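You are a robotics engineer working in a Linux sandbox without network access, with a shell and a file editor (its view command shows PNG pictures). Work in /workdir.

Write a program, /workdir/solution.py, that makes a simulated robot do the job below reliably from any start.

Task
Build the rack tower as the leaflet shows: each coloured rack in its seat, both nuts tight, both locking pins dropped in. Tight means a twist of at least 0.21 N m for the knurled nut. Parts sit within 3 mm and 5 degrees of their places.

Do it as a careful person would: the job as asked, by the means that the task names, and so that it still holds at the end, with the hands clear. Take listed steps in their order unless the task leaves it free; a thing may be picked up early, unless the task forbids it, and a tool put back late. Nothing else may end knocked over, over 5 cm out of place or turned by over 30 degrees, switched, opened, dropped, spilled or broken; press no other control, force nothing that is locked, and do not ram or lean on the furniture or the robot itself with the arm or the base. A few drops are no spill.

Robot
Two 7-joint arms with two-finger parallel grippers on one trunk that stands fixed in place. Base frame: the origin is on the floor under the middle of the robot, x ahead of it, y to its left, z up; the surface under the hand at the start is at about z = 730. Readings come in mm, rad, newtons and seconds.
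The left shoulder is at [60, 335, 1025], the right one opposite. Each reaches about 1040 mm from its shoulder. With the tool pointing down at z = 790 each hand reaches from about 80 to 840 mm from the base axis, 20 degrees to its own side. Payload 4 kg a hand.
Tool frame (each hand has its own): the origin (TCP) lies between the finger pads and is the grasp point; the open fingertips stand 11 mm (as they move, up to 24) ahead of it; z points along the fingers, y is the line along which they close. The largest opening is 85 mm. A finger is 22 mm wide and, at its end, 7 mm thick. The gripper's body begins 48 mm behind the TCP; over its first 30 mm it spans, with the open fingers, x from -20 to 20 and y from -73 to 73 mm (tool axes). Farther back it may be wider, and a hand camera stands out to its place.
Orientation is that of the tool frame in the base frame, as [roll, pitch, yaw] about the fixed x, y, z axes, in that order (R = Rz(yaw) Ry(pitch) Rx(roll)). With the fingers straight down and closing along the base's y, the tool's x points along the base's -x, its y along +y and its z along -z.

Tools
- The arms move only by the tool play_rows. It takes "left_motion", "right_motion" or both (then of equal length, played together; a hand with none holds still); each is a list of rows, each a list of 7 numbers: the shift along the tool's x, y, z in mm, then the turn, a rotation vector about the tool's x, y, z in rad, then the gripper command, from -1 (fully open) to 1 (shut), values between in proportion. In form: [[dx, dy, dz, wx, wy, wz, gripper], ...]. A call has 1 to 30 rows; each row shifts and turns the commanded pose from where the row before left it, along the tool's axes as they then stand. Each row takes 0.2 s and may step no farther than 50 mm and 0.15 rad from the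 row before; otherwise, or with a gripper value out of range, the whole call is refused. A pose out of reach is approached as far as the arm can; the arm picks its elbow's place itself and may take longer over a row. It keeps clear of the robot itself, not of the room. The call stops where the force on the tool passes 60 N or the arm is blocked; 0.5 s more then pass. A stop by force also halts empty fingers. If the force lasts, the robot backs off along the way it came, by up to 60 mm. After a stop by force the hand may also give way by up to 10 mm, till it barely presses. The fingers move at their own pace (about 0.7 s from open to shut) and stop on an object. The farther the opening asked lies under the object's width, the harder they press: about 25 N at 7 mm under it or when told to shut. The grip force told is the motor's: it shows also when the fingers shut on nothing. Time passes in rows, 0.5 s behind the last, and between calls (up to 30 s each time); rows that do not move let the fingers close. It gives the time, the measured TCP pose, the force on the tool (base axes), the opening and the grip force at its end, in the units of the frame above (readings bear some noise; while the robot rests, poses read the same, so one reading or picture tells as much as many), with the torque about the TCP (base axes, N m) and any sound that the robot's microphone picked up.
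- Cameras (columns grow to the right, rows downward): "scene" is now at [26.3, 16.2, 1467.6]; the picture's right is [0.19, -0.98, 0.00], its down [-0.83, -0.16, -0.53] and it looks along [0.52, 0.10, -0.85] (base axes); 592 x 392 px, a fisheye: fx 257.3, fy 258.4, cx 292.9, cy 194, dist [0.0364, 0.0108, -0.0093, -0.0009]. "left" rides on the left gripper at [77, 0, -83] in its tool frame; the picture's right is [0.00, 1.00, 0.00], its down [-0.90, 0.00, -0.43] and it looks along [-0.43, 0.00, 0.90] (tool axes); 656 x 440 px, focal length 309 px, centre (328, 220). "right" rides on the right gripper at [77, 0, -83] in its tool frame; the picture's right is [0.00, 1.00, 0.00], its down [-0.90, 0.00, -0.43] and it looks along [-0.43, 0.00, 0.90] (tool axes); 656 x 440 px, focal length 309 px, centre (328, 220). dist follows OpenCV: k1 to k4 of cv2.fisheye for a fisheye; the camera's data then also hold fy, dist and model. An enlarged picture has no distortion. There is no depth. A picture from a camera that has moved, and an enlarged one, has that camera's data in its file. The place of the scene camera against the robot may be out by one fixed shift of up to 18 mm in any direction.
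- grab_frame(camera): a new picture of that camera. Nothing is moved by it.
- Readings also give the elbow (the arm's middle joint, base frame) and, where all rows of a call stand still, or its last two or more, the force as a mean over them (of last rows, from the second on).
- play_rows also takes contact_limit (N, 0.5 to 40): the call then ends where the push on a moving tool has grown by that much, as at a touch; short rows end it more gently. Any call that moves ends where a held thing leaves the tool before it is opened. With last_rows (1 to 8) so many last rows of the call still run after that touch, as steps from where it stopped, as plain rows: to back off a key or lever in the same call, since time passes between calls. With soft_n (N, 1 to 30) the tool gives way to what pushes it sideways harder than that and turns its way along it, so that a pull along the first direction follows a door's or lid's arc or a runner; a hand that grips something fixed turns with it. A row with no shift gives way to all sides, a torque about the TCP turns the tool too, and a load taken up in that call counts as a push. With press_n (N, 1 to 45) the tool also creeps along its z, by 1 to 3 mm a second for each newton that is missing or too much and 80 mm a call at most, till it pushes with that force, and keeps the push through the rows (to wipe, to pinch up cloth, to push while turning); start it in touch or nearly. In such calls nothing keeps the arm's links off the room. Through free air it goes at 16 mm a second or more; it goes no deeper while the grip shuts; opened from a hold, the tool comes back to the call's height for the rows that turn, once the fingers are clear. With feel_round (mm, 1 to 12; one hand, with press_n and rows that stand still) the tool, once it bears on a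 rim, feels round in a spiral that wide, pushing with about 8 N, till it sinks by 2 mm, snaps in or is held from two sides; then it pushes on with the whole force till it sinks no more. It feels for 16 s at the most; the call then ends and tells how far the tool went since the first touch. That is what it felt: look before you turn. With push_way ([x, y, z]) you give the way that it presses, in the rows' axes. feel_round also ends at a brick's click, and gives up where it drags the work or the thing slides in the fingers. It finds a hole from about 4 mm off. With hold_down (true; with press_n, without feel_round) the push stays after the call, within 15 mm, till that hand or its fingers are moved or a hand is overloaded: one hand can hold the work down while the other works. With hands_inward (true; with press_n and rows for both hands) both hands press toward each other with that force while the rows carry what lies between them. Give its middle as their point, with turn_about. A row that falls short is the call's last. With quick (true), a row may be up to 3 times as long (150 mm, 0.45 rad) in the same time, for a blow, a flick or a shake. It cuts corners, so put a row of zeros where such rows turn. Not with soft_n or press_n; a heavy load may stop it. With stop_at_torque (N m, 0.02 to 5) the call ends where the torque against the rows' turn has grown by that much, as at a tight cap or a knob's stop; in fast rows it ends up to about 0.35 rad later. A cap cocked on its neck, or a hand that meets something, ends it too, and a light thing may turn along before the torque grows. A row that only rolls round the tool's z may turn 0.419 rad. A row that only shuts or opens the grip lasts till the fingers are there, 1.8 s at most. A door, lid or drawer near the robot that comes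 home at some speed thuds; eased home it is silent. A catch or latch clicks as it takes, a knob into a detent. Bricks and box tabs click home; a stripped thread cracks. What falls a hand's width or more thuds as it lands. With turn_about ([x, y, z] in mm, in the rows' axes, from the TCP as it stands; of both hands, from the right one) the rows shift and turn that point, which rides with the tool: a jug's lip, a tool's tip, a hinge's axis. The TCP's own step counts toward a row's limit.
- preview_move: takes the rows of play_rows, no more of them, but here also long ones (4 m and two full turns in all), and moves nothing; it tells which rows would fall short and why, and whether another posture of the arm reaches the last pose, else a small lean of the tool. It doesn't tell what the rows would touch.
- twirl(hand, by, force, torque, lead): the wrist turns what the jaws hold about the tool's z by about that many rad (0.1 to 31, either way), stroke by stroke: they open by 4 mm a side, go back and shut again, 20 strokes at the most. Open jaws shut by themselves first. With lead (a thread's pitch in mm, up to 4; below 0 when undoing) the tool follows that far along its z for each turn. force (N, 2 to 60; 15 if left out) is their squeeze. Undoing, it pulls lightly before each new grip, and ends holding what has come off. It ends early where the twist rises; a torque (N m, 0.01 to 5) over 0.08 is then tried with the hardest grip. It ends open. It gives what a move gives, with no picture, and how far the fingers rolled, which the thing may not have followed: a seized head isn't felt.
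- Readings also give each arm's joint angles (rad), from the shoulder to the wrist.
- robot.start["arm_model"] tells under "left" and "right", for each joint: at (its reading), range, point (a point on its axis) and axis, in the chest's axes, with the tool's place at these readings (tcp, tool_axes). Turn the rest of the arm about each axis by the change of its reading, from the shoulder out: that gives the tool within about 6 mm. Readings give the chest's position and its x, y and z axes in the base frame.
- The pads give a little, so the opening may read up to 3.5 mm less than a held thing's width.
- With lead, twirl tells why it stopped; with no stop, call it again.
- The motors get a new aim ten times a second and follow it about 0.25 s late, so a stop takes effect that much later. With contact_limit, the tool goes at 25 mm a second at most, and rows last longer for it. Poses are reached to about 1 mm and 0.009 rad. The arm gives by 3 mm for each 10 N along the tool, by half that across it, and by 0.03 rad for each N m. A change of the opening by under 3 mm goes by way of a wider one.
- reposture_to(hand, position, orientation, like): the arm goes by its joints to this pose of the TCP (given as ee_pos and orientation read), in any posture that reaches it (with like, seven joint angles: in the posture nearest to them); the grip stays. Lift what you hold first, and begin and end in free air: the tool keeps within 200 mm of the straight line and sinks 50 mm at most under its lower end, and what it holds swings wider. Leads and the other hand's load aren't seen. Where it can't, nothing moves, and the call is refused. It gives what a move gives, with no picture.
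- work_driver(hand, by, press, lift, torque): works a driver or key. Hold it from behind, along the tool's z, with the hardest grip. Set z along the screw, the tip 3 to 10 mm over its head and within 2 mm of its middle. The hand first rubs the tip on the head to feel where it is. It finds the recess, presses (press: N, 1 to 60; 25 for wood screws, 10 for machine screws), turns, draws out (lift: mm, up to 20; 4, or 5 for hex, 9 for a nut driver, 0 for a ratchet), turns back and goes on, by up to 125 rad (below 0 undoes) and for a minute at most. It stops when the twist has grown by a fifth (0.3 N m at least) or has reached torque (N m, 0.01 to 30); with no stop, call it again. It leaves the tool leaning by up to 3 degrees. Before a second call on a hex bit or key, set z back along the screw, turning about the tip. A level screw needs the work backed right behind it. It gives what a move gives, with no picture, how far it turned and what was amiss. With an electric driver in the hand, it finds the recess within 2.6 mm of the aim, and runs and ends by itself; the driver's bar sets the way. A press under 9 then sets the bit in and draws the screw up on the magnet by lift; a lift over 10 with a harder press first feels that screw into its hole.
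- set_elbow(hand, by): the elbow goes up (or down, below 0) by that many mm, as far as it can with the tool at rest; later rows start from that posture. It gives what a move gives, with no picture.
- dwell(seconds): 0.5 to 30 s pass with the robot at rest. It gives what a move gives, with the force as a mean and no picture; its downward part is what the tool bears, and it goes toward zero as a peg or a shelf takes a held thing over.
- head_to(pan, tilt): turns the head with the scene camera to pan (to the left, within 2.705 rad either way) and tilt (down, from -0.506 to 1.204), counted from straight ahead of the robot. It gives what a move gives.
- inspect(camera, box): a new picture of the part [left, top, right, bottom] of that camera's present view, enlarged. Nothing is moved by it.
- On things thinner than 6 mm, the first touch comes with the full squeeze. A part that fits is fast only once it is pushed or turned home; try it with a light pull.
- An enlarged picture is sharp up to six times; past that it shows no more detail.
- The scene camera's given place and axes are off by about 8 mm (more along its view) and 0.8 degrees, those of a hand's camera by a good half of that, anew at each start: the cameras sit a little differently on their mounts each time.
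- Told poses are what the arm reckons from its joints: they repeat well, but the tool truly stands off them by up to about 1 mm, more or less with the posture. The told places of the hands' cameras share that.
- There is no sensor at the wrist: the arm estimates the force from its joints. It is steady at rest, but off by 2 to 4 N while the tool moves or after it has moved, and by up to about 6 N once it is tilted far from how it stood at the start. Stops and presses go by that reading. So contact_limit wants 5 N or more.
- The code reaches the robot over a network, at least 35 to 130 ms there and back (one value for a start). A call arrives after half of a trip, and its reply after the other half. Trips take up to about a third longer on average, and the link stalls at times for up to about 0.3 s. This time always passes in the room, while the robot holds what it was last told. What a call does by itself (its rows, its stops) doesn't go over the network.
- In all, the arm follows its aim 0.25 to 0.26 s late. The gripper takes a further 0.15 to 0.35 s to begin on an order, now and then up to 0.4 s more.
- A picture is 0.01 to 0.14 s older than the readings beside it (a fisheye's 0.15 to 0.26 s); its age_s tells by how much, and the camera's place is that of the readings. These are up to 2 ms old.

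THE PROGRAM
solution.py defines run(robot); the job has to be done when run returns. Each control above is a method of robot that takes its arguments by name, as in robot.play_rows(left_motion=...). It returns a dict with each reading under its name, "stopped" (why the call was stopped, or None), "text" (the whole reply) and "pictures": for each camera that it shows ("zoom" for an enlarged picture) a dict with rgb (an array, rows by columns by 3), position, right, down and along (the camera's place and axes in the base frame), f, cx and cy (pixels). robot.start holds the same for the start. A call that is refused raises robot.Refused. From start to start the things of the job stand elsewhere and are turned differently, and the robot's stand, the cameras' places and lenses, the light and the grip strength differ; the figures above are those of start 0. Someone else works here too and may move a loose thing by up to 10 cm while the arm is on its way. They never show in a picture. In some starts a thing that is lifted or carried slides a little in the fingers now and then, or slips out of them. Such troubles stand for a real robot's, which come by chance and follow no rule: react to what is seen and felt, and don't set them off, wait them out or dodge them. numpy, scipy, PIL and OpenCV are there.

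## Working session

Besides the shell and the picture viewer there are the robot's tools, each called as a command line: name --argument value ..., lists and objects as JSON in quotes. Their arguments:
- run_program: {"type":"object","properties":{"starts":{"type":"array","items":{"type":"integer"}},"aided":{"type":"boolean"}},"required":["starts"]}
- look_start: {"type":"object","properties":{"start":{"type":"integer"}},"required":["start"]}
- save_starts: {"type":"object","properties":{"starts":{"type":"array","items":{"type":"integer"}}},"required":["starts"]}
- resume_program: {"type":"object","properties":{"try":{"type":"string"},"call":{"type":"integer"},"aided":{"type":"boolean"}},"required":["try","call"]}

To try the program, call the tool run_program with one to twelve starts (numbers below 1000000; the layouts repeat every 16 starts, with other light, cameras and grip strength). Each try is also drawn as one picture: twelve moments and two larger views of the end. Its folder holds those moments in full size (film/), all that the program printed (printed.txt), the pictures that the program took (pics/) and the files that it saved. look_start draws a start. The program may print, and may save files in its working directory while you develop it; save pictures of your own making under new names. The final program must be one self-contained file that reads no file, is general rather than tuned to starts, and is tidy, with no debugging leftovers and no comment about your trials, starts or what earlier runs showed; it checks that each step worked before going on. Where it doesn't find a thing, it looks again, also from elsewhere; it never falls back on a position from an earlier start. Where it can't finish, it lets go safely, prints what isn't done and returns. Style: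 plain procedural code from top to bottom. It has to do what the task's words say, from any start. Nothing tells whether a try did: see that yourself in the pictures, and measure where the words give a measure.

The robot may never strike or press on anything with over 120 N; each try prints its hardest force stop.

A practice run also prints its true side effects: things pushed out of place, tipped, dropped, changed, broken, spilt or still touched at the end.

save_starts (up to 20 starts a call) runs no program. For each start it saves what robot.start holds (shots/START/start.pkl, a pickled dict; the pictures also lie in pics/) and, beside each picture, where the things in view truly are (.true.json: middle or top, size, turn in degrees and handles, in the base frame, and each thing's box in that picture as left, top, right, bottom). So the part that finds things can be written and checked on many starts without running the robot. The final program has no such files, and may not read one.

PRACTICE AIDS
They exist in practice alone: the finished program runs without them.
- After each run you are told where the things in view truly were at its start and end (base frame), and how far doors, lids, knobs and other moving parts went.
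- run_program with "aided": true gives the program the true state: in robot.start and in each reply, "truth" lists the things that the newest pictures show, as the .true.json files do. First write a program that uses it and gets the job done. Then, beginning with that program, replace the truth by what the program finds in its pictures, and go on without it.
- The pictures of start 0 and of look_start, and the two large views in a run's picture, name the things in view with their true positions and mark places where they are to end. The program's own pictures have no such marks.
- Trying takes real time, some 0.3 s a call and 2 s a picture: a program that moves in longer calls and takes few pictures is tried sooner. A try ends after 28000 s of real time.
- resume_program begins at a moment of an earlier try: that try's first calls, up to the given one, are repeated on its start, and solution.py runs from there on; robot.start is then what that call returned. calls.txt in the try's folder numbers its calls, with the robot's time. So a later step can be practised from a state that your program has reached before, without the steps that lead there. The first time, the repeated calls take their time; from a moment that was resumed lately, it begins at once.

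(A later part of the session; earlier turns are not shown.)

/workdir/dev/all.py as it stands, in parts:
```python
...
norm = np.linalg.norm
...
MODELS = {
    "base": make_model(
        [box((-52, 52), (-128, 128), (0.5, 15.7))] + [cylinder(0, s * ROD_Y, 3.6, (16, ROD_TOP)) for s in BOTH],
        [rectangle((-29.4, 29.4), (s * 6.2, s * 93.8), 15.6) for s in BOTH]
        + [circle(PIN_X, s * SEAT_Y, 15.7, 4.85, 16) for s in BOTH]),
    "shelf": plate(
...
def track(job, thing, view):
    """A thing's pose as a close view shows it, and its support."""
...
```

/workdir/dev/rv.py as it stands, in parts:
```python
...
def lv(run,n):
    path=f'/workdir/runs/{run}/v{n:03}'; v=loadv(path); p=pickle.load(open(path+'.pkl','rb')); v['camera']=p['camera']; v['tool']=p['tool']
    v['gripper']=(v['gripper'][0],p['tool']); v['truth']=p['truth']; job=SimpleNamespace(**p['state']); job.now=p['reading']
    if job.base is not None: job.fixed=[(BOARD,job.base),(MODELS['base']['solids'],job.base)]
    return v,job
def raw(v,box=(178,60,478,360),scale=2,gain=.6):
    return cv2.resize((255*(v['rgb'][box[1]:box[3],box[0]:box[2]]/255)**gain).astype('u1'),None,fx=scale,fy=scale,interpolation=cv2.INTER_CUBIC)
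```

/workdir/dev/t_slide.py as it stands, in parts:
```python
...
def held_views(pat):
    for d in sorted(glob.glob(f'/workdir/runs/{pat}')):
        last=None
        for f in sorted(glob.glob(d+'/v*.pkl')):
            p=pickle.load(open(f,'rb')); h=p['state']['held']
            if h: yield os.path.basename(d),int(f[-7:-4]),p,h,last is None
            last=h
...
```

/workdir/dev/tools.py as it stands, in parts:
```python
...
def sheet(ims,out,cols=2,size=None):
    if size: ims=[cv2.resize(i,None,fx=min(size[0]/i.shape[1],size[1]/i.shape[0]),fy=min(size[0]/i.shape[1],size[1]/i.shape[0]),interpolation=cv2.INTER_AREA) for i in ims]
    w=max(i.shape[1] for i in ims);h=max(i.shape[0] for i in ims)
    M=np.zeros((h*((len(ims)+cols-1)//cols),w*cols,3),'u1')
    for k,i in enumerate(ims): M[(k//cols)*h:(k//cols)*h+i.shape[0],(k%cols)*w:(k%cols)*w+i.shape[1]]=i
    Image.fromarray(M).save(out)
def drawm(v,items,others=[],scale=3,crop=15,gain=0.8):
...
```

```bash
cd /workdir; cat src/h_job.py; cat dev/debug.py dev/mk.py dev/rv.py dev/lg.sh dev/tools.py
```

```text
# ------------------------------------------------------------------ keeping stock

KIT = {"leaflet": 1, "shelf": 2, "top plate": 1, "rack": 6, "spacer": 6, "nut": 2, "pin": 2}
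HOLDER = [shift(x, -406, 4) for x in (24, 84)]
UNKNOWN = (np.array([box((420, 1200), (-700, 800), (TABLE_Z, 935))]), UPRIGHT)


def middle_of(thing):
    return place_of(thing["pose"], MODELS[thing["kind"]]["middle"])


def forget(job, thing):
    job.things = [other for other in job.things if other is not thing]


def sweep(job, hand):
    """Views of one hand's half of the table."""
    spots = ((350, 130), (560, 130), (770, 130), (770, 420), (560, 420), (350, 420))
    return [view for x, y in spots for view in
            look_at(job, hand, np.array([x, 50 + SIDE[hand] * y, TABLE_Z]), [(None, 24, 410)])]


def take_stock(job, views, area=AREA):
    """Forget the loose things that the views don't bear out, and look in the area for all that are missing."""
    for thing in [thing for thing in job.things if thing["state"] == "loose"]:
        share, count = support(MODELS[thing["kind"]], thing["pose"], showing(views, middle_of(thing), 4), scene(job, thing))
        if count > 40 and share < 0.4:
            forget(job, thing)
    for slot in job.base @ np.array(HOLDER):
        if not any(thing["kind"] == "pin" and apart(thing["pose"], slot)[0] < 20 for thing in job.things):
            pose, share = refine("pin", slot, views, scene(job))
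            if share > 0.45:
                job.things.append({"kind": "pin", "name": "pin", "pose": pose, "state": "loose"})
    missing = {kind: count - sum(thing["kind"] == kind for thing in job.things) for kind, count in KIT.items()}
    found = [{"kind": kind, "name": kind, "pose": pose, "state": "loose"}
             for kind, pose, _ in find_things(missing, views, scene(job), area)]
    racks = [thing for thing in found if thing["kind"] == "rack"]
    names = [name for name in COLOURS if all(thing["name"] != name + " rack" for thing in job.things)]
    if racks:
        tones = [colour_of(MODELS["rack"], rack["pose"], showing(views, middle_of(rack), 6), scene(job)) for rack in racks]
        gaps = np.array([[norm(tone / tone.max() - COLOURS[name]) for name in names] for tone in tones])
        for row, column in zip(*linear_sum_assignment(gaps)):
            racks[row]["name"] = names[column] + " rack"
    job.things += found


def first_survey(job):
    """Find the base, measure the cameras against it and take stock. Gives whether that worked."""
    views, base = [], None
    for hand in HANDS * 2:
        views += sweep(job, hand)
        base = find_base(views) if base is None else base
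        if base is not None:
            views += look_at(job, hand, place_of(base, (0, 0, 50)), [
                (90 * SIDE[hand], 10, 330), (0, 50, 330), (0, 0, 350), (-90 * SIDE[hand], 10, 330)])
            measured = calibrate(views, base) if views[0]["hand"] != hand or len(views) > 20 else None
            if measured:
                job.base, job.errors = measured
                job.fixed = [(BOARD, job.base), (MODELS["base"]["solids"], job.base)]
                take_stock(job, [corrected(job, view) for view in views])
                return True
    return False


def look_around(job, hand, place):
    """Take stock anew near a place."""
    target = np.r_[place[:2], TABLE_Z + 20]
    take_stock(job, look_at(job, hand, target, [(0, 25, 330), (60, 5, 330), (0, 45, 330)]), around(frame(target), 190))


def look_everywhere(job):
    take_stock(job, sweep(job, "left") + sweep(job, "right"))


# ------------------------------------------------------------------ taking and putting

def track(job, thing, view):
    """A thing's pose as a close view shows it, and its support."""
    model, others = MODELS[thing["kind"]], scene(job, thing)
    if thing["state"] == "built":
        pose = fit(model, thing["pose"], [view], others, (1, 1, 0.1, 0.002, 0.002, 0.01), (4, 3, 2, 1.5, 1))
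    else:
        pose = settled(model, thing["pose"], [view], others, (6, 4, 3, 2, 1.5, 1))
    return pose, support(model, pose, [view], others)[0]


def holding(job):
    return width_of(job, job.held["hand"]) > max(job.held["grip"]["width"] - 6, 0.6)


def take(job, thing, plan):
    """Look closely at a thing, grip it and lift it. Gives whether it is in the hand."""
    hand, grip = plan["hand"], plan["grip"]
    thing["pose"] = plan["pose"]
    job.opening[hand] = grip["opening"]
    if not travel(job, hand, within_reach(hand, raised(thing["pose"] @ grip["pose"], HOVER))):
        return False
    pose, share = track(job, thing, look(job, hand))
    if share < 0.45:
        forget(job, thing)
        look_around(job, hand, middle_of(thing))
        return False
    if thing["kind"] in ("spacer", "nut", "pin"):
        pose = pose @ turn("z", -yaw_of(inv(thing["pose"]) @ pose))
    distance, angle = apart(pose, thing["pose"])
    thing["pose"] = pose
    if distance > 6 or angle > 0.15:
        return False
    tool = pose @ grip["pose"]
    stopped = move(job, hand, raised(tool, LIFT), tool, contact_limit=12)
    if not stopped or apart(tool_of(job, hand), tool)[0] < 3:
        set_fingers(job, hand, 0)
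        in_tool = inv(tool_of(job, hand)) @ pose
        job.held = {"thing": thing, "hand": hand, "grip": grip, "pose": inv(grip["pose"])}
        if holding(job) and width_of(job, hand) < grip["width"] + (12 if grip["cost"] >= ROUGH else 2):
            thing["state"] = "held"
            move(job, hand, shift(z=LIFT + 15 * (thing["kind"] == "pin")) @ tool_of(job, hand))
            return True
        job.held = None
        set_fingers(job, hand, grip["opening"])
    move(job, hand, raised(tool_of(job, hand), LIFT))
    look_around(job, hand, middle_of(thing))
    return False


def in_hand(job, view):
    """The pose of the held thing in the tool frame, and its support; it counts as slid only if the view says so."""
    model, tool = MODELS[job.held["thing"]["kind"]], view["tool"]

    def fitted(sigma, start):
        pose = fit(model, tool @ job.held["pose"], [view], [], sigma, (4, 3, 2, 1.5, 1, 1), tool @ shift(z=14), start)
        return inv(tool) @ pose, support(model, pose, [view], [])[0]

    firm = fitted((0.12, 0.08, 0.12, 0.001, 0.002, 0.001), np.zeros(6))
    starts = [(0, 0, 0)] if firm[1] > 0.65 else product((0, -7, 7), (0, -7, 7), (0, -0.1, 0.1, -0.25, 0.25))
    slid = max((fitted((1, 0.1, 1, 0.002, 0.03, 0.002), np.array([x, 0, z, 0, angle, 0])) for x, z, angle in starts),
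               key=lambda entry: entry[1])
    return slid if slid[1] > firm[1] + 0.12 else firm


def carrier_of(job, kind, goal):
    """The part of the tower that has the seat of a goal."""
    plates = [thing for thing in job.things if thing["state"] == "built" and thing["kind"] in ("shelf", "top plate")]
    return plates[-1] if plates and kind in ("rack", "pin") else None


def seat_error(job, kind, goal, view):
    """The shift that brings a goal onto its seat as a view shows it."""
    carrier = carrier_of(job, kind, goal)
    model = MODELS[carrier["kind"] if carrier else "base"]
    meant = carrier["goal"] if carrier else job.base
    others = [entry for entry in scene(job, carrier) if entry[0] is not model["solids"] or carrier]
    others.append((MODELS[kind]["solids"], view["tool"] @ job.held["pose"]))
    guess = carrier["pose"] if carrier else job.base
    pose = fit(model, guess, [view], others, (0.25, 0.25, 0.05, 1e-4, 1e-4, 1e-3 if carrier else 1e-4), (2, 1.5, 1))
    seat = place_of(pose @ inv(meant), goal["pose"][:3, 3])
    return shift(*(seat - goal["pose"][:3, 3])[:2])


def line_up(job, goal):
    """Hold the thing over its goal, checked by the camera. Gives the pose that it is to be let go in, or None."""
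    held = job.held
    hand, kind = held["hand"], held["thing"]["kind"]
    maps, error, seen = relief(scene(job)), UPRIGHT, False
    for _ in range(5):
        grip = dict(held["grip"], pose=inv(held["pose"]))
        cost, aim = best_put(hand, kind, goal, grip, maps, tool_of(job, hand))
        if not np.isfinite(cost):
            return None
        aim = error @ aim
        above = shift(z=goal["rise"] - (middle_of(dict(held["thing"], pose=aim))
                                        - middle_of(dict(held["thing"], pose=goal["pose"])))[2]) @ aim @ grip["pose"]
        distance, angle = apart(tool_of(job, hand), above)
        if distance < 12 and angle < 0.15:
            move(job, hand, above)
        elif not travel(job, hand, above):
            return None
        if not holding(job):
            return None
        if seen and distance < 3 and angle < 0.04:
            return aim
        view = look(job, hand)
        held["pose"], share = in_hand(job, view)
        seen = True
        if goal["seat"]:
            error = seat_error(job, kind, goal, view)
    return None


def height_left(job, aim):
    """How far the held thing still is above its aim."""
    middle = MODELS[job.held["thing"]["kind"]]["middle"]
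    return (place_of(tool_of(job, job.held["hand"]) @ job.held["pose"], middle) - place_of(aim, middle))[2]


def screw_down(job, hand):
    """Turn the held nut down its rod. Gives whether it got tight."""
    for _ in range(3):
        job.now = job.robot.twirl(hand=hand, by=31, lead=1.25, torque=0.32)
        if "torque" in str(job.now["stopped"]) or "twist" in job.now["text"]:
            return True
    return False


def put(job, goal):
    """Lower the held thing onto its goal and let go. Gives whether it is there."""
    hand, thing, grip = job.held["hand"], job.held["thing"], job.held["grip"]
    for attempt in range(4):
        aim = line_up(job, goal)
        if aim is None:
            return False
        above = tool_of(job, hand)
        move(job, hand, shift(z=-1.5) @ aim @ inv(job.held["pose"]), contact_limit=10)
        left = height_left(job, aim)
        if not holding(job):
            return False
        if left < (15 if thing["kind"] == "nut" or not goal["seat"] else 2.5):
            break
        move(job, hand, above)
    else:
        return False
    if thing["kind"] == "nut" and goal["seat"]:
        screw_down(job, hand)
    set_fingers(job, hand, grip["width"] + RELEASE)
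    job.held = None
    thing.update(pose=goal["pose"], goal=goal["pose"], state="built" if goal["seat"] else "loose")
    move(job, hand, within_reach(hand, shift(z=max(above[2, 3] - tool_of(job, hand)[2, 3], 50)
                                               if thing["kind"] != "pin" else 50) @ tool_of(job, hand)))
    pose, share = track(job, thing, look(job, hand))
    thing["pose"] = pose
    return True


def set_aside(job):
    """Free the hand: put the held thing on a free spot, or look for it if it has slipped out."""
    hand, thing = job.held["hand"], job.held["thing"]
    maps = relief(scene(job))
    grip = dict(job.held["grip"], pose=inv(job.held["pose"]))
    spots = (spot for spot in free_spots(thing["kind"], job.base, maps)
             if best_put(hand, thing["kind"], spot, grip, maps)[0] < 4)
    for spot in islice(spots, 3):
        if holding(job) and put(job, spot):
            return True
    if holding(job):
        return False
    forget(job, thing)
    job.held = None
    look_around(job, hand, tool_of(job, hand)[:3, 3])
    return True


def build(job, kind, name, place):
    """Bring a part to its seat. Gives whether that worked."""
    goal = seat_goal(kind, place, job.base)
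    for _ in range(6):
        plans = []
        for thing in job.things:
            if thing["name"] == name and thing["state"] == "loose":
                plan = plan_move(kind, thing["pose"], goal, job.base, relief(scene(job, thing)))
                plans += [(plan, thing)] if plan else []
        if not plans:
            look_everywhere(job)
            continue
        plan, thing = min(plans, key=lambda entry: entry[0]["cost"])
        if take(job, thing, plan) and not put(job, plan["goal"]) and not set_aside(job):
            return False
        if thing["state"] == "built":
            return True
    return False


def run(robot):
    job = SimpleNamespace(robot=robot, now=robot.start, errors={hand: (UPRIGHT, UPRIGHT) for hand in HANDS},
                          opening=dict.fromkeys(HANDS, 85), base=None, fixed=[UNKNOWN], things=[], held=None)
    if first_survey(job):
        for step in leaflet_steps():
            if not build(job, *step):
                print("Not done:", step)
                return
    for hand in HANDS:
        park(job, hand)


# ---- practice only
import pickle, time, traceback, os
from PIL import Image
np.set_printoptions(precision=2, suppress=True, linewidth=200)
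_L = open('log.txt', 'w'); _S = SimpleNamespace(n=0, job=None, truth=[], calls=0)
def _log(*a): print(f"{_S.job.now['time']:.0f}" if _S.job else '', *a, file=_L, flush=True)
def _d(a, b): s = step_of(inv(a) @ b); return np.r_[s[:3], np.degrees(s[3:])].round(1)
def _w(a, b): return np.r_[b[:3, 3] - a[:3, 3], np.degrees(rotation_vector(b @ inv(a)))].round(1)
class _Spy:
    def __init__(s, r): s.r = r; s.start = r.start; s.Refused = r.Refused
    def __getattr__(s, k):
        def f(**kw):
            try: o = getattr(s.r, k)(**kw)
            except s.r.Refused as e: _log('REFUSED', k, str(e)[:300]); raise
            _S.calls += 1
            if k == 'grab_frame': _S.pic = o['pictures'][kw['camera']]; _S.truth = o.get('truth', [])
            elif k == 'preview_move':
                if any('fall short' in x for x in o): _log('PREVIEW', o['text'][:300].replace('\n', ' '))
            elif k != 'dwell':
                h = kw.get('hand') or ('left' if 'left_motion' in kw else 'right')
                opt = {a: b for a, b in kw.items() if 'motion' not in a and a not in ('position', 'orientation', 'like')}
                snd = [x for x in o['text'].split('\n') if 'sound' in x.lower() or 'hear' in x.lower()]
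                if opt or o['stopped'] or snd: _log('  #%d' % _S.calls, k, opt, 'F', np.array(o[h + '_wrist_force']), 'w', o[h + '_gripper_width'], o['stopped'] or '', *snd)
                if k not in ('play_rows', 'reposture_to') or 'press_n' in kw: _log('   TEXT', ' | '.join(x for x in o['text'].split('\n') if not x.startswith(('left_', 'right_', 'chest', 'head', 'time')))[:700])
            return o
        return f
def _wrap(name, after):
    inner = globals()[name]
    def outer(*a, **k):
        t = time.process_time(); r = inner(*a, **k); after(r, time.process_time() - t, *a, **k); return r
    globals()[name] = outer
def _look(v, dt, job, hand):
    _S.n += 1; p = dict(_S.pic); p['reading'] = {a: b for a, b in job.now.items() if a not in ('pictures', 'text')}; p.pop('rgb')
    Image.fromarray(_S.pic['rgb']).save(f'v{_S.n:03}.png', compress_level=1)
    p.update(camera=v['camera'], tool=v['tool'], truth=_S.truth, state=_state(job)); pickle.dump(p, open(f'v{_S.n:03}.pkl', 'wb'))
def _state(job): return {k: v for k, v in vars(job).items() if k not in ('robot', 'now')}
def _true(kind, pose):
    mid = place_of(pose, MODELS[kind]['middle']); T = [t for t in _S.truth if kind in t['name']]
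    if not T: return ''
    t = min(T, key=lambda t: norm(mid - t['centre'])); return f"true{(t['centre'] - mid).round(0)} tilt {t['tilt']}"
_wrap('look', _look)
_wrap('track', lambda r, dt, job, thing, *a, **k: _log(f' v{_S.n} track', thing['name'], thing['pose'][:3, 3].round(), _w(thing['pose'], r[0]), f'sup {r[1]:.2f}', _true(thing['kind'], r[0])))
_wrap('in_hand', lambda r, dt, job, view: _log(f' v{_S.n} in_hand', _w(shift(z=-14) @ job.held['pose'] @ inv(job.held['pose']) @ shift(z=14), shift(z=-14) @ r[0] @ inv(job.held['pose']) @ shift(z=14)), f'sup {r[1]:.2f} {dt:.1f}s', _true(job.held['thing']['kind'], view['tool'] @ r[0])))
_wrap('seat_error', lambda r, dt, *a: _log('  seat', r[:3, 3].round(2)))
_wrap('height_left', lambda r, dt, job, aim: _log('  left', round(r, 1), 'off', _w(aim, tool_of(job, job.held['hand']) @ job.held['pose'])))
_wrap('travel', lambda r, dt, job, hand, goal: (not r or abs(joints_of(job, hand) - posture(hand, goal, joints_of(job, hand))).max() > 0.8) and _log('  travel', hand, r, goal[:3, 3].round(), _w(goal, tool_of(job, hand)), joints_of(job, hand)))
_wrap('take_stock', lambda r, dt, job, views, *a: _log('STOCK', len(views), 'views', f'{dt:.0f}s', {k: n - sum(t['kind'] == k for t in job.things) for k, n in KIT.items() if n != sum(t['kind'] == k for t in job.things)}))
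_take, _build, _run, _first = take, build, run, first_survey
def take(job, thing, plan):
    g = plan['grip']; _log('take', thing['name'], thing['pose'][:3, 3].round(), plan['hand'], f"cost {plan['cost']:.1f}", 'lean', np.degrees(rotation_vector(g['pose'] @ turn('x', np.pi))).round(), 'seat' if plan['goal']['seat'] else f"relay {plan['goal']['pose'][:3, 3].round()}")
    r = _take(job, thing, plan); _log('  took', r, 'w', width_of(job, plan['hand'])); return r
def build(job, *step):
    _S.step += 1
    if _S.step <= RESUME.get('step', 0): return True
    if _S.step > RESUME.get('last', 99): return False
    _log(f'== step {_S.step} call {_S.calls}', step); pickle.dump(_state(job), open(f'step{_S.step}.pkl', 'wb')); return _build(job, *step)
def first_survey(job):
    _S.job = job; _S.step = 0
    if RESUME.get('state'):
        vars(job).update(pickle.loads(RESUME['state'])); job.fixed = [(BOARD, job.base), (MODELS['base']['solids'], job.base)]; return True
    r = _first(job); _log('base', r and job.base[:3, 3], r and [step_of(e[0])[:3] for e in job.errors.values()]); return r
def run(robot):
    try: _run(_Spy(robot))
    except Exception: _log(traceback.format_exc()); print(traceback.format_exc()[-600:])
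    _log('END cpu', round(time.process_time()), 'calls', _S.calls, 'views', _S.n)
import sys,glob
# mk.py [final] | [last=N] [from=runs/xxx step=N]
a=dict(x.split('=') for x in sys.argv[1:] if '=' in x); src=''.join(open(f).read() for f in sorted(glob.glob('/workdir/src/*.py')))
if 'final' not in sys.argv:
    R={}
    if 'last' in a: R['last']=int(a['last'])
    if 'from' in a:
        R['state']=open(f"{a['from']}/step{a['step']}.pkl",'rb').read(); R['step']=int(a['step'])-1
        print([l for l in open(a['from']+'/log.txt') if f"== step {a['step']} " in l])
    src+=f'\nRESUME={R!r}\n'+open('/workdir/dev/debug.py').read()
open('/workdir/solution.py','w').write(src); compile(src,'solution.py','exec')
from data import *
use(globals(),'abcdefgh')
def lv(run,n):
    path=f'/workdir/runs/{run}/v{n:03}'; v=loadv(path); p=pickle.load(open(path+'.pkl','rb')); v['camera']=p['camera']; v['tool']=p['tool']
    v['gripper']=(v['gripper'][0],p['tool']); v['truth']=p['truth']; job=SimpleNamespace(**p['state']); job.now=p['reading']
    if job.base is not None: job.fixed=[(BOARD,job.base),(MODELS['base']['solids'],job.base)]
    return v,job
def raw(v,box=(178,60,478,360),scale=2,gain=.6):
    return cv2.resize((255*(v['rgb'][box[1]:box[3],box[0]:box[2]]/255)**gain).astype('u1'),None,fx=scale,fy=scale,interpolation=cv2.INTER_CUBIC)
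#!/bin/bash
# lg.sh run fromstep [tostep]
awk -v a=$2 -v b=${3:-99} '/== step/{s=$4} s+0>=a && s+0<=b' /workdir/runs/$1/log.txt | sed -E 's/ +/ /g; s/\[ /[/g; s/ \]/]/g; s/stopped in row ([0-9]+) \((left|right) hand\): the force on the tool changed.*/TOUCH/; s/play_rows \{.contact_limit.: ([0-9]+)\}/c\1/; s/-0\.([] ])/0\1/g; s/([0-9])\.([] ])/\1\2/g' | cut -c1-${W:-170}
import pickle, glob, json, sys, os
import numpy as np, cv2
from PIL import Image
np.set_printoptions(precision=3,suppress=True,linewidth=170)
def _x(): pass
def source(parts):
    return ''.join(open(f).read() for f in sorted(glob.glob('/workdir/src/*.py')) if os.path.basename(f)[0] in parts)
def use(g,parts='abcdefghijklmnop'):
    exec(compile(source(parts),'/workdir/dev/all.py','exec'),g); open('/workdir/dev/all.py','w').write(source(parts)); globals()['G']=g
def loadv(path):
    p=pickle.load(open(path+'.pkl','rb')); p['rgb']=np.array(Image.open(path+'.png').convert('RGB')); s=p['reading']
    h=min(('left','right'),key=lambda h:np.linalg.norm(p['position']-s[h+'_ee_pos']))
    T=G['frame'](s[h+'_ee_pos'],G['Rotation'].from_euler('xyz',s[h+'_orientation']).as_matrix())
    v=G['make_view'](p,h,T,s[h+'_gripper_width']); v['name']=path; v['reading']=s; return v
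def draw(v,items,others=[],scale=2,crop=None,gain=1.0):
    im=cv2.resize((255*(v['rgb']/255)**gain).astype('u1'),None,fx=scale,fy=scale,interpolation=cv2.INTER_CUBIC)
    al=[]
    for model,pose in items:
        _,uv,_,_=G['seen_edges'](model,pose,v,others); al.append(uv)
        for u in (uv+.5)*scale-.5: cv2.circle(im,(int(round(u[0]*8)),int(round(u[1]*8))),7,(255,40,0) if not model.get('red') else (0,255,0),-1,cv2.LINE_AA,3)
    if crop is not None and len(np.vstack(al)):
        uv=np.vstack(al)*scale; lo=np.maximum(uv.min(0)-crop,0).astype(int); hi=(uv.max(0)+crop).astype(int); im=im[lo[1]:hi[1],lo[0]:hi[0]]
    return im
def sheet(ims,out,cols=2,size=None):
    if size: ims=[cv2.resize(i,None,fx=min(size[0]/i.shape[1],size[1]/i.shape[0]),fy=min(size[0]/i.shape[1],size[1]/i.shape[0]),interpolation=cv2.INTER_AREA) for i in ims]
    w=max(i.shape[1] for i in ims);h=max(i.shape[0] for i in ims)
    M=np.zeros((h*((len(ims)+cols-1)//cols),w*cols,3),'u1')
    for k,i in enumerate(ims): M[(k//cols)*h:(k//cols)*h+i.shape[0],(k%cols)*w:(k%cols)*w+i.shape[1]]=i
    Image.fromarray(M).save(out)
def drawm(v,items,others=[],scale=3,crop=15,gain=0.8):
    "green: supported edge points, red: not"
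    im=cv2.resize((255*(v['rgb']/255)**gain).astype('u1'),None,fx=scale,fy=scale,interpolation=cv2.INTER_CUBIC); al=[np.zeros((0,2))]
    for model,pose in items:
        m=G['match_edges'](model,pose,v,others,1.2)
        if not m: continue
        uv=m['target']-m['normal']*m['offset'][:,None]; al.append(uv); ok=m['weight']*(np.abs(m['offset'])<np.maximum(1,.7*m['scale']))
        for u,o in zip((uv+.5)*scale-.5,ok): cv2.circle(im,(int(round(u[0]*8)),int(round(u[1]*8))),9,(0,255,0) if o>.5 else (255,0,0),-1,cv2.LINE_AA,3)
    uv=np.vstack(al)*scale
    if crop is not None and len(uv):
        lo=np.maximum(uv.min(0)-crop*scale,0).astype(int); hi=(uv.max(0)+crop*scale).astype(int); im=im[lo[1]:hi[1],lo[0]:hi[0]]
    return im
```

```bash
cd /workdir; cat dev/t_slide.py dev/data.py; ls runs | tail -12; for s in 0 1 3 9 10 11 14; do echo "--- $s"; tail -12 runs/012_start$s/log.txt | sed -E 's/ +/ /g' | cut -c1-200; done
```

```text
from rv import *
import collections
def true_of(v,kind,P):
    mid=place_of(P,MODELS[kind]['middle']); T=[t for t in v['truth'] if kind in t['name'] and norm(mid-t['centre'])<40]
    return min(T,key=lambda t:norm(mid-t['centre'])) if T else None
def held_views(pat):
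    for d in sorted(glob.glob(f'/workdir/runs/{pat}')):
        last=None
        for f in sorted(glob.glob(d+'/v*.pkl')):
            p=pickle.load(open(f,'rb')); h=p['state']['held']
            if h: yield os.path.basename(d),int(f[-7:-4]),p,h,last is None
            last=h
if __name__=='__main__':
  E=collections.defaultdict(list)
  for run,n,p,h,first in held_views(sys.argv[1]):
    if not first: continue
    k=h['thing']['kind']; P=p['tool']@h['pose']; t=true_of(p,k,P)
    if not t: continue
    d=t['centre']-place_of(P,MODELS[k]['middle']); tilt=min(t['tilt'],abs(180-t['tilt']),abs(90-t['tilt'])); E[k].append(d)
    if norm(d)>2.6 or tilt>2: print(run,n,k,'world',d.round(1),'tool',(d@p['tool'][:3,:3]).round(1),'tilt',t['tilt'],'w',p['reading'][h['hand']+'_gripper_width'])
  for k,e in E.items(): print(k,len(e),np.median(e,0).round(1),np.std(e,0).round(1))
import sys,time; sys.path.insert(0,'/workdir/dev')
from tools import *
def run_of(s): return f'/workdir/runs/00{7+(s>7)}_start{s}'
def views_of(s): return [loadv(f[:-4]) for f in sorted(glob.glob(run_of(s)+'/[cs]_*.pkl'))]
def truth_of(s):
    B,truth=pickle.load(open(run_of(s)+'/truth.pkl','rb')); out=[]
    for t in truth:
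        if not any(o['name']==t['name'] and np.linalg.norm(np.subtract(o['centre'],t['centre']))<6 for o in out): out.append(t)
    return B,out
def calibrated(s):
    views=views_of(s); d=pickle.load(open(f'/workdir/dev/cal/{s}.pkl','rb'))
    for v,c in zip(views,d['cams']): v['camera']=c
    return views,d['base'],d['mounts']
KIND={'tower shelf':'shelf','tower top plate':'top plate','tower spacer':'spacer','locking pin':'pin'}
def true_pose(t,others):
    g=sys.modules['tools'].G; kind=KIND.get(t['name'],'rack'); M=g['MODELS'][kind]; R=g['turn']('z',np.radians(t['yaw']+90))
    if kind=='spacer' and t['tilt']>45: R=g['turn']('z',np.radians(t['yaw']))@g['turn']('y',np.pi/2)
    P=g['shift'](*t['centre'])@R@g['shift'](*-M['middle'])
    if kind in('rack','shelf','top plate') and t['tilt']>0:
        for _ in range(3):
            P=g['at_rest'](M,P,others[:1]); P=g['shift'](*(t['centre']-g['place_of'](P,M['middle']))[:2])@P
    return kind,P
008_start9
009_start0
010_start0
011_start0
012_start0
012_start1
012_start10
012_start11
012_start14
012_start3
012_start5
012_start9
--- 0
790 seat [0. 0. 0.]
791 #538 play_rows {'contact_limit': 10} F [ 0.6 0.5 -1. ] w 11.5 
793 left -0.3 off [ 0.3 -0.4 -0.2 0.1 -0.2 -0.1]
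797 v106 track top plate [570. 81. 898.] [ 0.4 0.2 0. -0. 0.1 0.1] sup 0.73 true[ 1. -1. -0.] tilt 0
797 == step 16 call 542 ('nut', 'nut', (0, 112, 168))
797 take nut [400. 173. 738.] left cost 0.0 lean [-0. 0. 0.] seat
807 v107 track nut [400. 173. 738.] [-0.4 -0.2 -0. -0. -0. -0. ] sup 0.47 
807 #549 play_rows {'contact_limit': 12} F [0.8 1.3 0.1] w 49.1 
814 took True w 30.0
818 v108 in_hand [ 0.6 -0.1 -2.3 0. -2.4 0. ] sup 0.57 0.3s 
818 seat [0.5 0.08 0. ]
818 END cpu 124 calls 555 views 108
--- 1
448 seat [0.04 0.04 0. ]
449 #299 play_rows {'contact_limit': 10} F [-1.9 -2.1 5.3] w 19.6 
455 left 1.4 off [ 0.8 -0.2 1.4 0.1 -0.5 -0.1]
459 v62 track spacer [520. -32. 805.] [ 0.3 -0.3 0. 0.1 -0.1 -0. ] sup 0.66 true[-0. 0. 0.] tilt 0
459 == step 8 call 303 ('rack', 'yellow rack', (0, 50, 63))
459 take yellow rack [ 585. -120. 737.] right cost 0.1 lean [-9. 9. 90.] seat
463 v63 track yellow rack [ 585. -120. 737.] [-0.6 -0.4 -0. -0. 0. 0.1] sup 0.87 true[1. 1. 1.] tilt 0
463 #308 play_rows {'contact_limit': 12} F [ 0.2 0.2 -0.3] w 74.8 
469 took True w 52.8
477 v64 in_hand [-3.7 -0. -6.6 0. 16.3 -0. ] sup 0.65 0.7s true[ 0. -5. -6.] tilt 1
477 seat [-0.05 -0.89 0. ]
477 END cpu 98 calls 314 views 64
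--- 3
672 #435 play_rows {'contact_limit': 10} F [-1.1 2.6 0.3] w 19.9 stopped in row 1 (right hand): the force on the tool changed by as much as was asked; the commanded pose now lies on the row's line, as
674 left 62.8 off [-0.4 -0.3 62.8 0.2 -0.2 -0.5]
676 v83 in_hand [ 0.2 -0.2 -0.3 0. -1.3 0. ] sup 0.67 0.3s true[0. 1. 1.] tilt 180
676 seat [0.06 0.47 0. ]
678 #441 play_rows {'contact_limit': 10} F [-1.4 1.6 1.9] w 19.9 stopped in row 1 (right hand): the force on the tool changed by as much as was asked; the commanded pose now lies on the row's line, as
679 left 65.1 off [ 0.1 0.9 65.1 0. -0.5 -0. ]
682 v84 in_hand [ 0.1 -0. -0. -0. -0. -0. ] sup 0.64 0.3s true[0. 1. 1.] tilt 179
682 seat [ 0. -0.68 0. ]
683 #447 play_rows {'contact_limit': 10} F [-0.3 1.2 0.7] w 19.9 stopped in row 1 (right hand): the force on the tool changed by as much as was asked; the commanded pose now lies on the row's line, as
685 left 64.2 off [ 0.4 -0.4 64.2 0. -0.1 -0.3]
696 v85 in_hand [ 0.4 0.1 -1. -0. -1.3 0. ] sup 0.73 0.3s true[ 3. 0. -1.] tilt 89
696 END cpu 106 calls 454 views 85
--- 9
770 STOCK 12 views 0s {}
797 travel left True [ 324. 470. 1033.] [-0.1 -0.5 -0.5 0.2 -0.2 0.2] [-2.56 0.46 -2.2 2.17 0.28 0.86 0.24]
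800 travel left True [ 330. 520. 1120.] [ 0.2 -0.7 0. 0.2 -0. -0. ] [-1.74 0.2 -1.35 1.56 0.2 1.54 0.04]
803 travel right True [ 324. -80. 1033.] [-2.3 0.4 -0.2 -0.2 -0. -0.1] [-0.2 0.11 -1.35 1.97 0.57 1.04 -1.41]
823 travel right True [ 324. -370. 1033.] [ 0.2 -0.7 -0.7 -0.1 0.1 0.1] [-2.04 0.61 -2.4 2.26 0.65 1.03 -0.63]
824 STOCK 12 views 1s {}
850 travel left True [ 324. 470. 1033.] [ 0.2 1.4 -0.4 -0.1 -0. 0.1] [-2.58 0.44 -2.19 2.16 0.25 0.86 0.29]
854 travel left True [ 330. 520. 1120.] [-0.4 0.7 0.4 -0.1 -0.3 -0.1] [-1.72 0.17 -1.28 1.56 0.16 1.53 0.09]
857 travel right True [ 324. -80. 1033.] [ 0.8 -0.7 -0.8 -0.6 0.1 -0.4] [-0.17 0.12 -1.32 1.97 0.59 1.05 -1.42]
876 travel right True [ 324. -370. 1033.] [ 1. -1. -0.3 -0.2 -0. 0.1] [-2.03 0.61 -2.4 2.25 0.66 1.04 -0.64]
877 STOCK 12 views 1s {}
877 END cpu 113 calls 667 views 140
--- 10
1368 STOCK 12 views 2s {}
1396 travel left True [ 324. 470. 1033.] [-0.4 -0.4 0. 0. 0.1 0. ] [-2.57 0.45 -2.19 2.17 0.27 0.86 0.26]
1399 travel left True [ 330. 520. 1120.] [ 0. 0.4 0.4 -0.2 -0.1 0.1] [-1.71 0.18 -1.29 1.55 0.17 1.54 0.07]
1403 travel right True [ 324. -80. 1033.] [ 1.3 -0.8 -0.3 -0.3 -0. -0.2] [-0.18 0.12 -1.33 1.97 0.58 1.04 -1.41]
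1423 travel right True [ 324. -370. 1033.] [-0.1 -0.2 -0.9 0.3 0.1 0. ] [-2.03 0.62 -2.4 2.26 0.65 1.04 -0.64]
1424 STOCK 12 views 2s {}
1454 travel left True [ 324. 470. 1033.] [-0.3 -0.8 0.3 0.2 -0. 0.1] [-2.56 0.45 -2.2 2.17 0.28 0.86 0.24]
1457 travel left True [ 330. 520. 1120.] [ 0. -0.2 0.1 0.1 -0.1 -0.1] [-1.75 0.21 -1.35 1.56 0.2 1.54 0.04]
1460 travel right True [ 324. -80. 1033.] [-0.5 -0.2 -0. 0. -0.1 -0.1] [-0.2 0.1 -1.34 1.97 0.57 1.03 -1.4 ]
1478 travel right True [ 324. -370. 1033.] [-0.6 -0.4 0.4 0.1 -0.3 -0. ] [-2.04 0.62 -2.41 2.26 0.66 1.04 -0.64]
1480 STOCK 12 views 2s {}
1480 END cpu 146 calls 809 views 162
--- 11
463 seat [ 0.77 -0.38 0. ]
465 #278 play_rows {'contact_limit': 10} F [ 0. 0.2 -1.5] w 52.8 
466 left -1.8 off [-0.3 -0.6 -1.8 0.2 -0. 0.1]
470 v53 track yellow rack [619. 80. 800.] [ 0.6 -0.7 -0. 0. -0. 0.1] sup 0.69 true[-0. -1. -1.] tilt 0
470 == step 9 call 282 ('rack', 'green rack', (0, -50, 63))
470 take green rack [ 568. -387. 737.] right cost 0.1 lean [-9. 9. 90.] seat
480 v54 track green rack [ 568. -387. 737.] [ 0.3 1.2 0. 0. 0. -0.2] sup 0.78 true[ 0. -1. 1.] tilt 0
480 #289 play_rows {'contact_limit': 12} F [-0.8 0.8 0.7] w 75.2 
487 took True w 52.8
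498 v55 in_hand [-5. -0. -7.2 0. 12.3 -0. ] sup 0.54 0.7s true[ 0. 5. -6.] tilt 0
498 seat [ 0.64 -0.96 0. ]
498 END cpu 98 calls 297 views 55
--- 14
 ^^^^^^^^^^^^^^^^^^^^^^^^^^^^^^^^^^
 File "solution.py", line 1449, in f
 try: o = getattr(s.r, k)(**kw)
 ~~~~~~~~~~~~~~~^^^^^^
 ~~~~~~~~~~~~^^
Refused: it found no way there; nothing moved

281 END cpu 85 calls 174 views 36
```

```bash
cd /workdir/dev; cat > t_ih.py <<'E'
from t_slide import *
import sys
kind=sys.argv[1]; ims=[]; names=[]
for run,n,p,h,first in held_views('012_*'):
    if first and h['thing']['kind']==kind: names.append((run,n))
print(len(names),names)
sel=names[::max(1,len(names)//12)][:12]
if len(sys.argv)>2: sel=[('012_start'+a.split(':')[0],int(a.split(':')[1])) for a in sys.argv[2:]]
for run,n in sel:
    v,job=lv(run,n); im=raw(v,(168,100,488,400),1.3,.7).copy(); cv2.putText(im,f'{run[9:]}:{n}',(4,16),0,.6,(255,255,0),2); ims.append(im)
sheet(ims,'/workdir/view/a.png',4)
E
python3 t_ih.py rack
```

```text
42 [('012_start0', 45), ('012_start0', 48), ('012_start0', 74), ('012_start0', 77), ('012_start0', 94), ('012_start0', 101), ('012_start1', 44), ('012_start1', 48), ('012_start1', 51), ('012_start1', 64), ('012_start10', 28), ('012_start10', 31), ('012_start10', 35), ('012_start10', 48), ('012_start10', 51), ('012_start10', 69), ('012_start10', 72), ('012_start11', 30), ('012_start11', 33), ('012_start11', 37), ('012_start11', 52), ('012_start11', 55), ('012_start14', 29), ('012_start3', 31), ('012_start3', 35), ('012_start3', 39), ('012_start3', 43), ('012_start3', 46), ('012_start3', 63), ('012_start3', 66), ('012_start5', 40), ('012_start5', 43), ('012_start5', 50), ('012_start5', 67), ('012_start5', 70), ('012_start5', 86), ('012_start5', 89), ('012_start9', 28), ('012_start9', 31), ('012_start9',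 46), ('012_start9', 49), ('012_start9', 56)]
```

View /workdir/view/a.png

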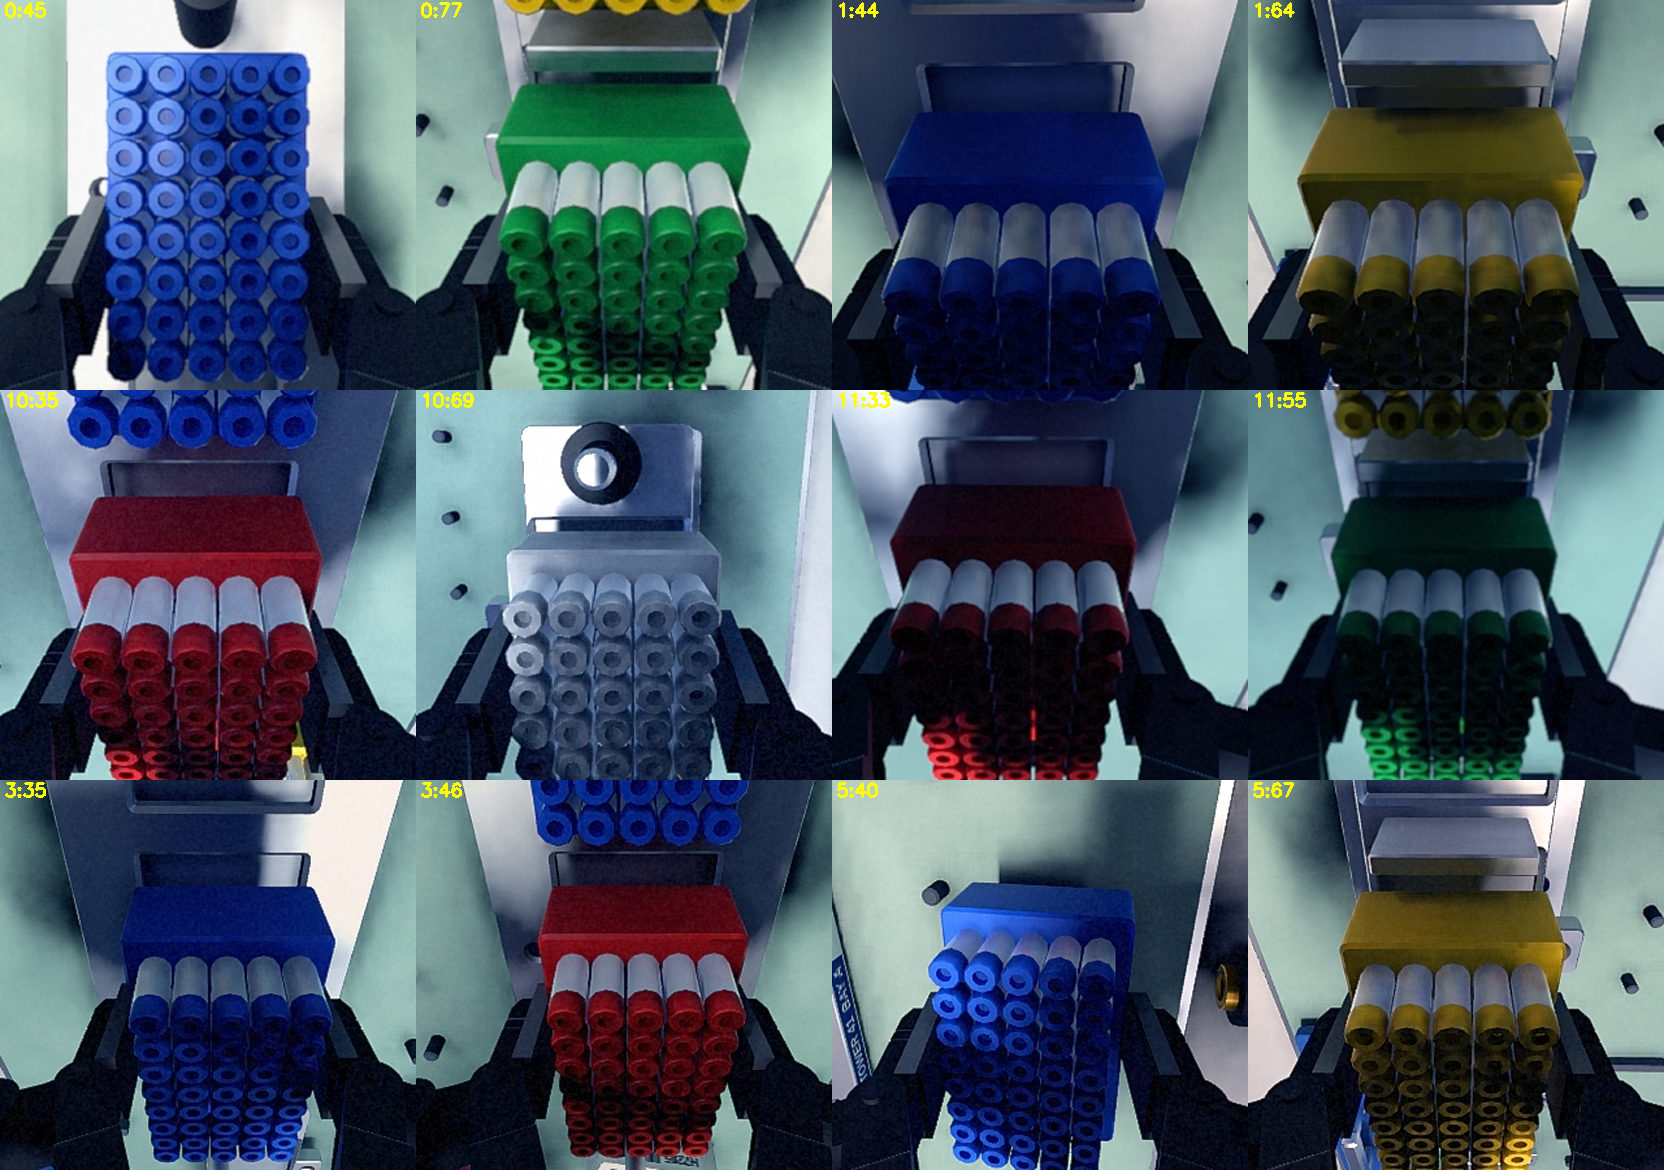

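```bash
cd /workdir/dev; cat > t_ih2.py <<'E'
from t_slide import *
ims=[]
for kind,cnt in (('nut',6),('spacer',8),('pin',4)):
    names=[(run,n) for run,n,p,h,first in held_views('012_*') if first and h['thing']['kind']==kind]
    print(kind,names[:12])
    for run,n in names[::max(1,len(names)//cnt)][:cnt]:
        v,job=lv(run,n); im=raw(v,(238,160,418,380),1.5,.6).copy(); cv2.putText(im,f'{run[9:]}:{n}',(4,16),0,.6,(255,255,0),2); ims.append(im)
sheet(ims,'/workdir/view/a.png',6)
E
python3 t_ih2.py
```

```text
nut [('012_start0', 108), ('012_start10', 78), ('012_start10', 81), ('012_start5', 99), ('012_start5', 103), ('012_start5', 107), ('012_start5', 111), ('012_start5', 114)]
spacer [('012_start0', 22), ('012_start0', 32), ('012_start0', 41), ('012_start0', 66), ('012_start0', 69), ('012_start0', 88), ('012_start0', 91), ('012_start1', 22), ('012_start1', 41), ('012_start1', 58), ('012_start1', 61), ('012_start10', 22)]
pin [('012_start10', 88), ('012_start5', 121), ('012_start5', 125)]
```

View /workdir/view/a.png

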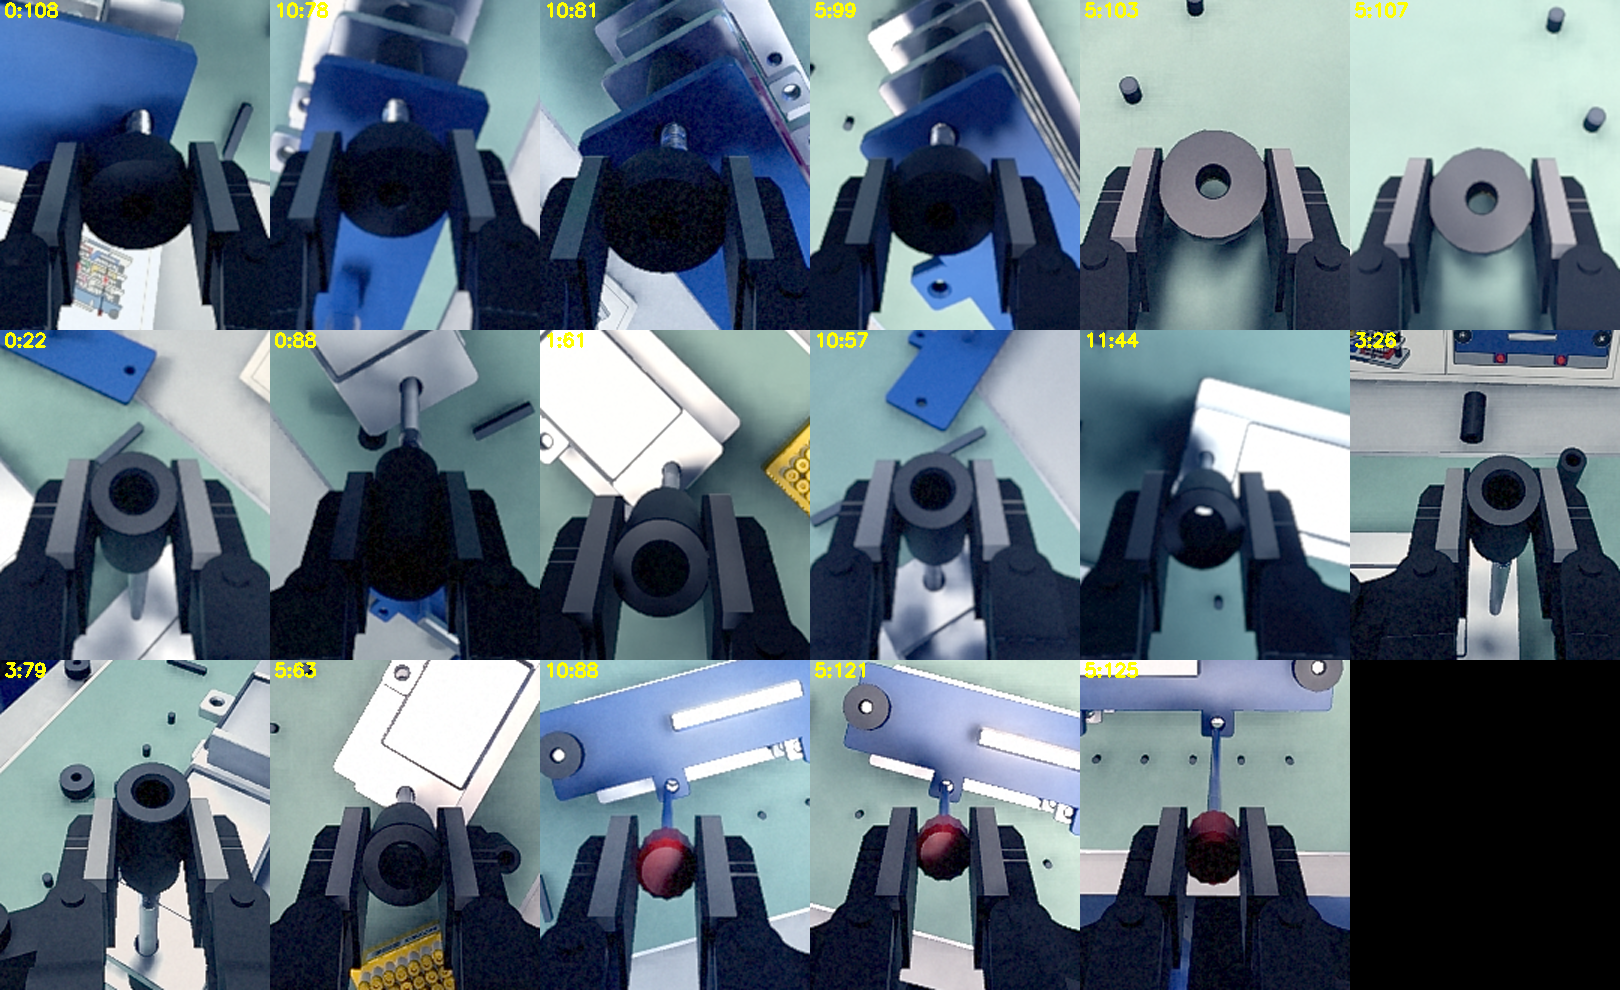

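```bash
cd /workdir/dev; cat > t_ih3.py <<'E'
from t_slide import *
ims=[]
for s,n in ((0,108),(10,78),(10,81),(5,99),(5,111),(5,114)):
    v,job=lv(f'012_start{s}',n); P=v['tool']@job.held['pose']
    im=drawm(v,[(MODELS['nut'],P)],scale=4,crop=12,gain=.45); cv2.putText(im,f'{s}:{n}',(4,16),0,.6,(255,255,0),2); ims.append(im)
for s,n in ((0,107),(10,77),(10,80),(5,98),(5,110),(5,113)):
    v,job=lv(f'012_start{s}',n); T=min([t for t in job.things if t['kind']=='nut'],key=lambda t:norm(t['pose'][:3,3]-v['tool'][:3,3]))
    P,sh=track(job,T,v)
    im=drawm(v,[(MODELS['nut'],P)],scale=6,crop=12,gain=.45); cv2.putText(im,f'{s}:{n} {sh:.2f}',(4,16),0,.6,(255,255,0),2); ims.append(im)
sheet(ims,'/workdir/view/a.png',4,size=(400,400))
E
python3 t_ih3.py
```

```text
(no output)
```

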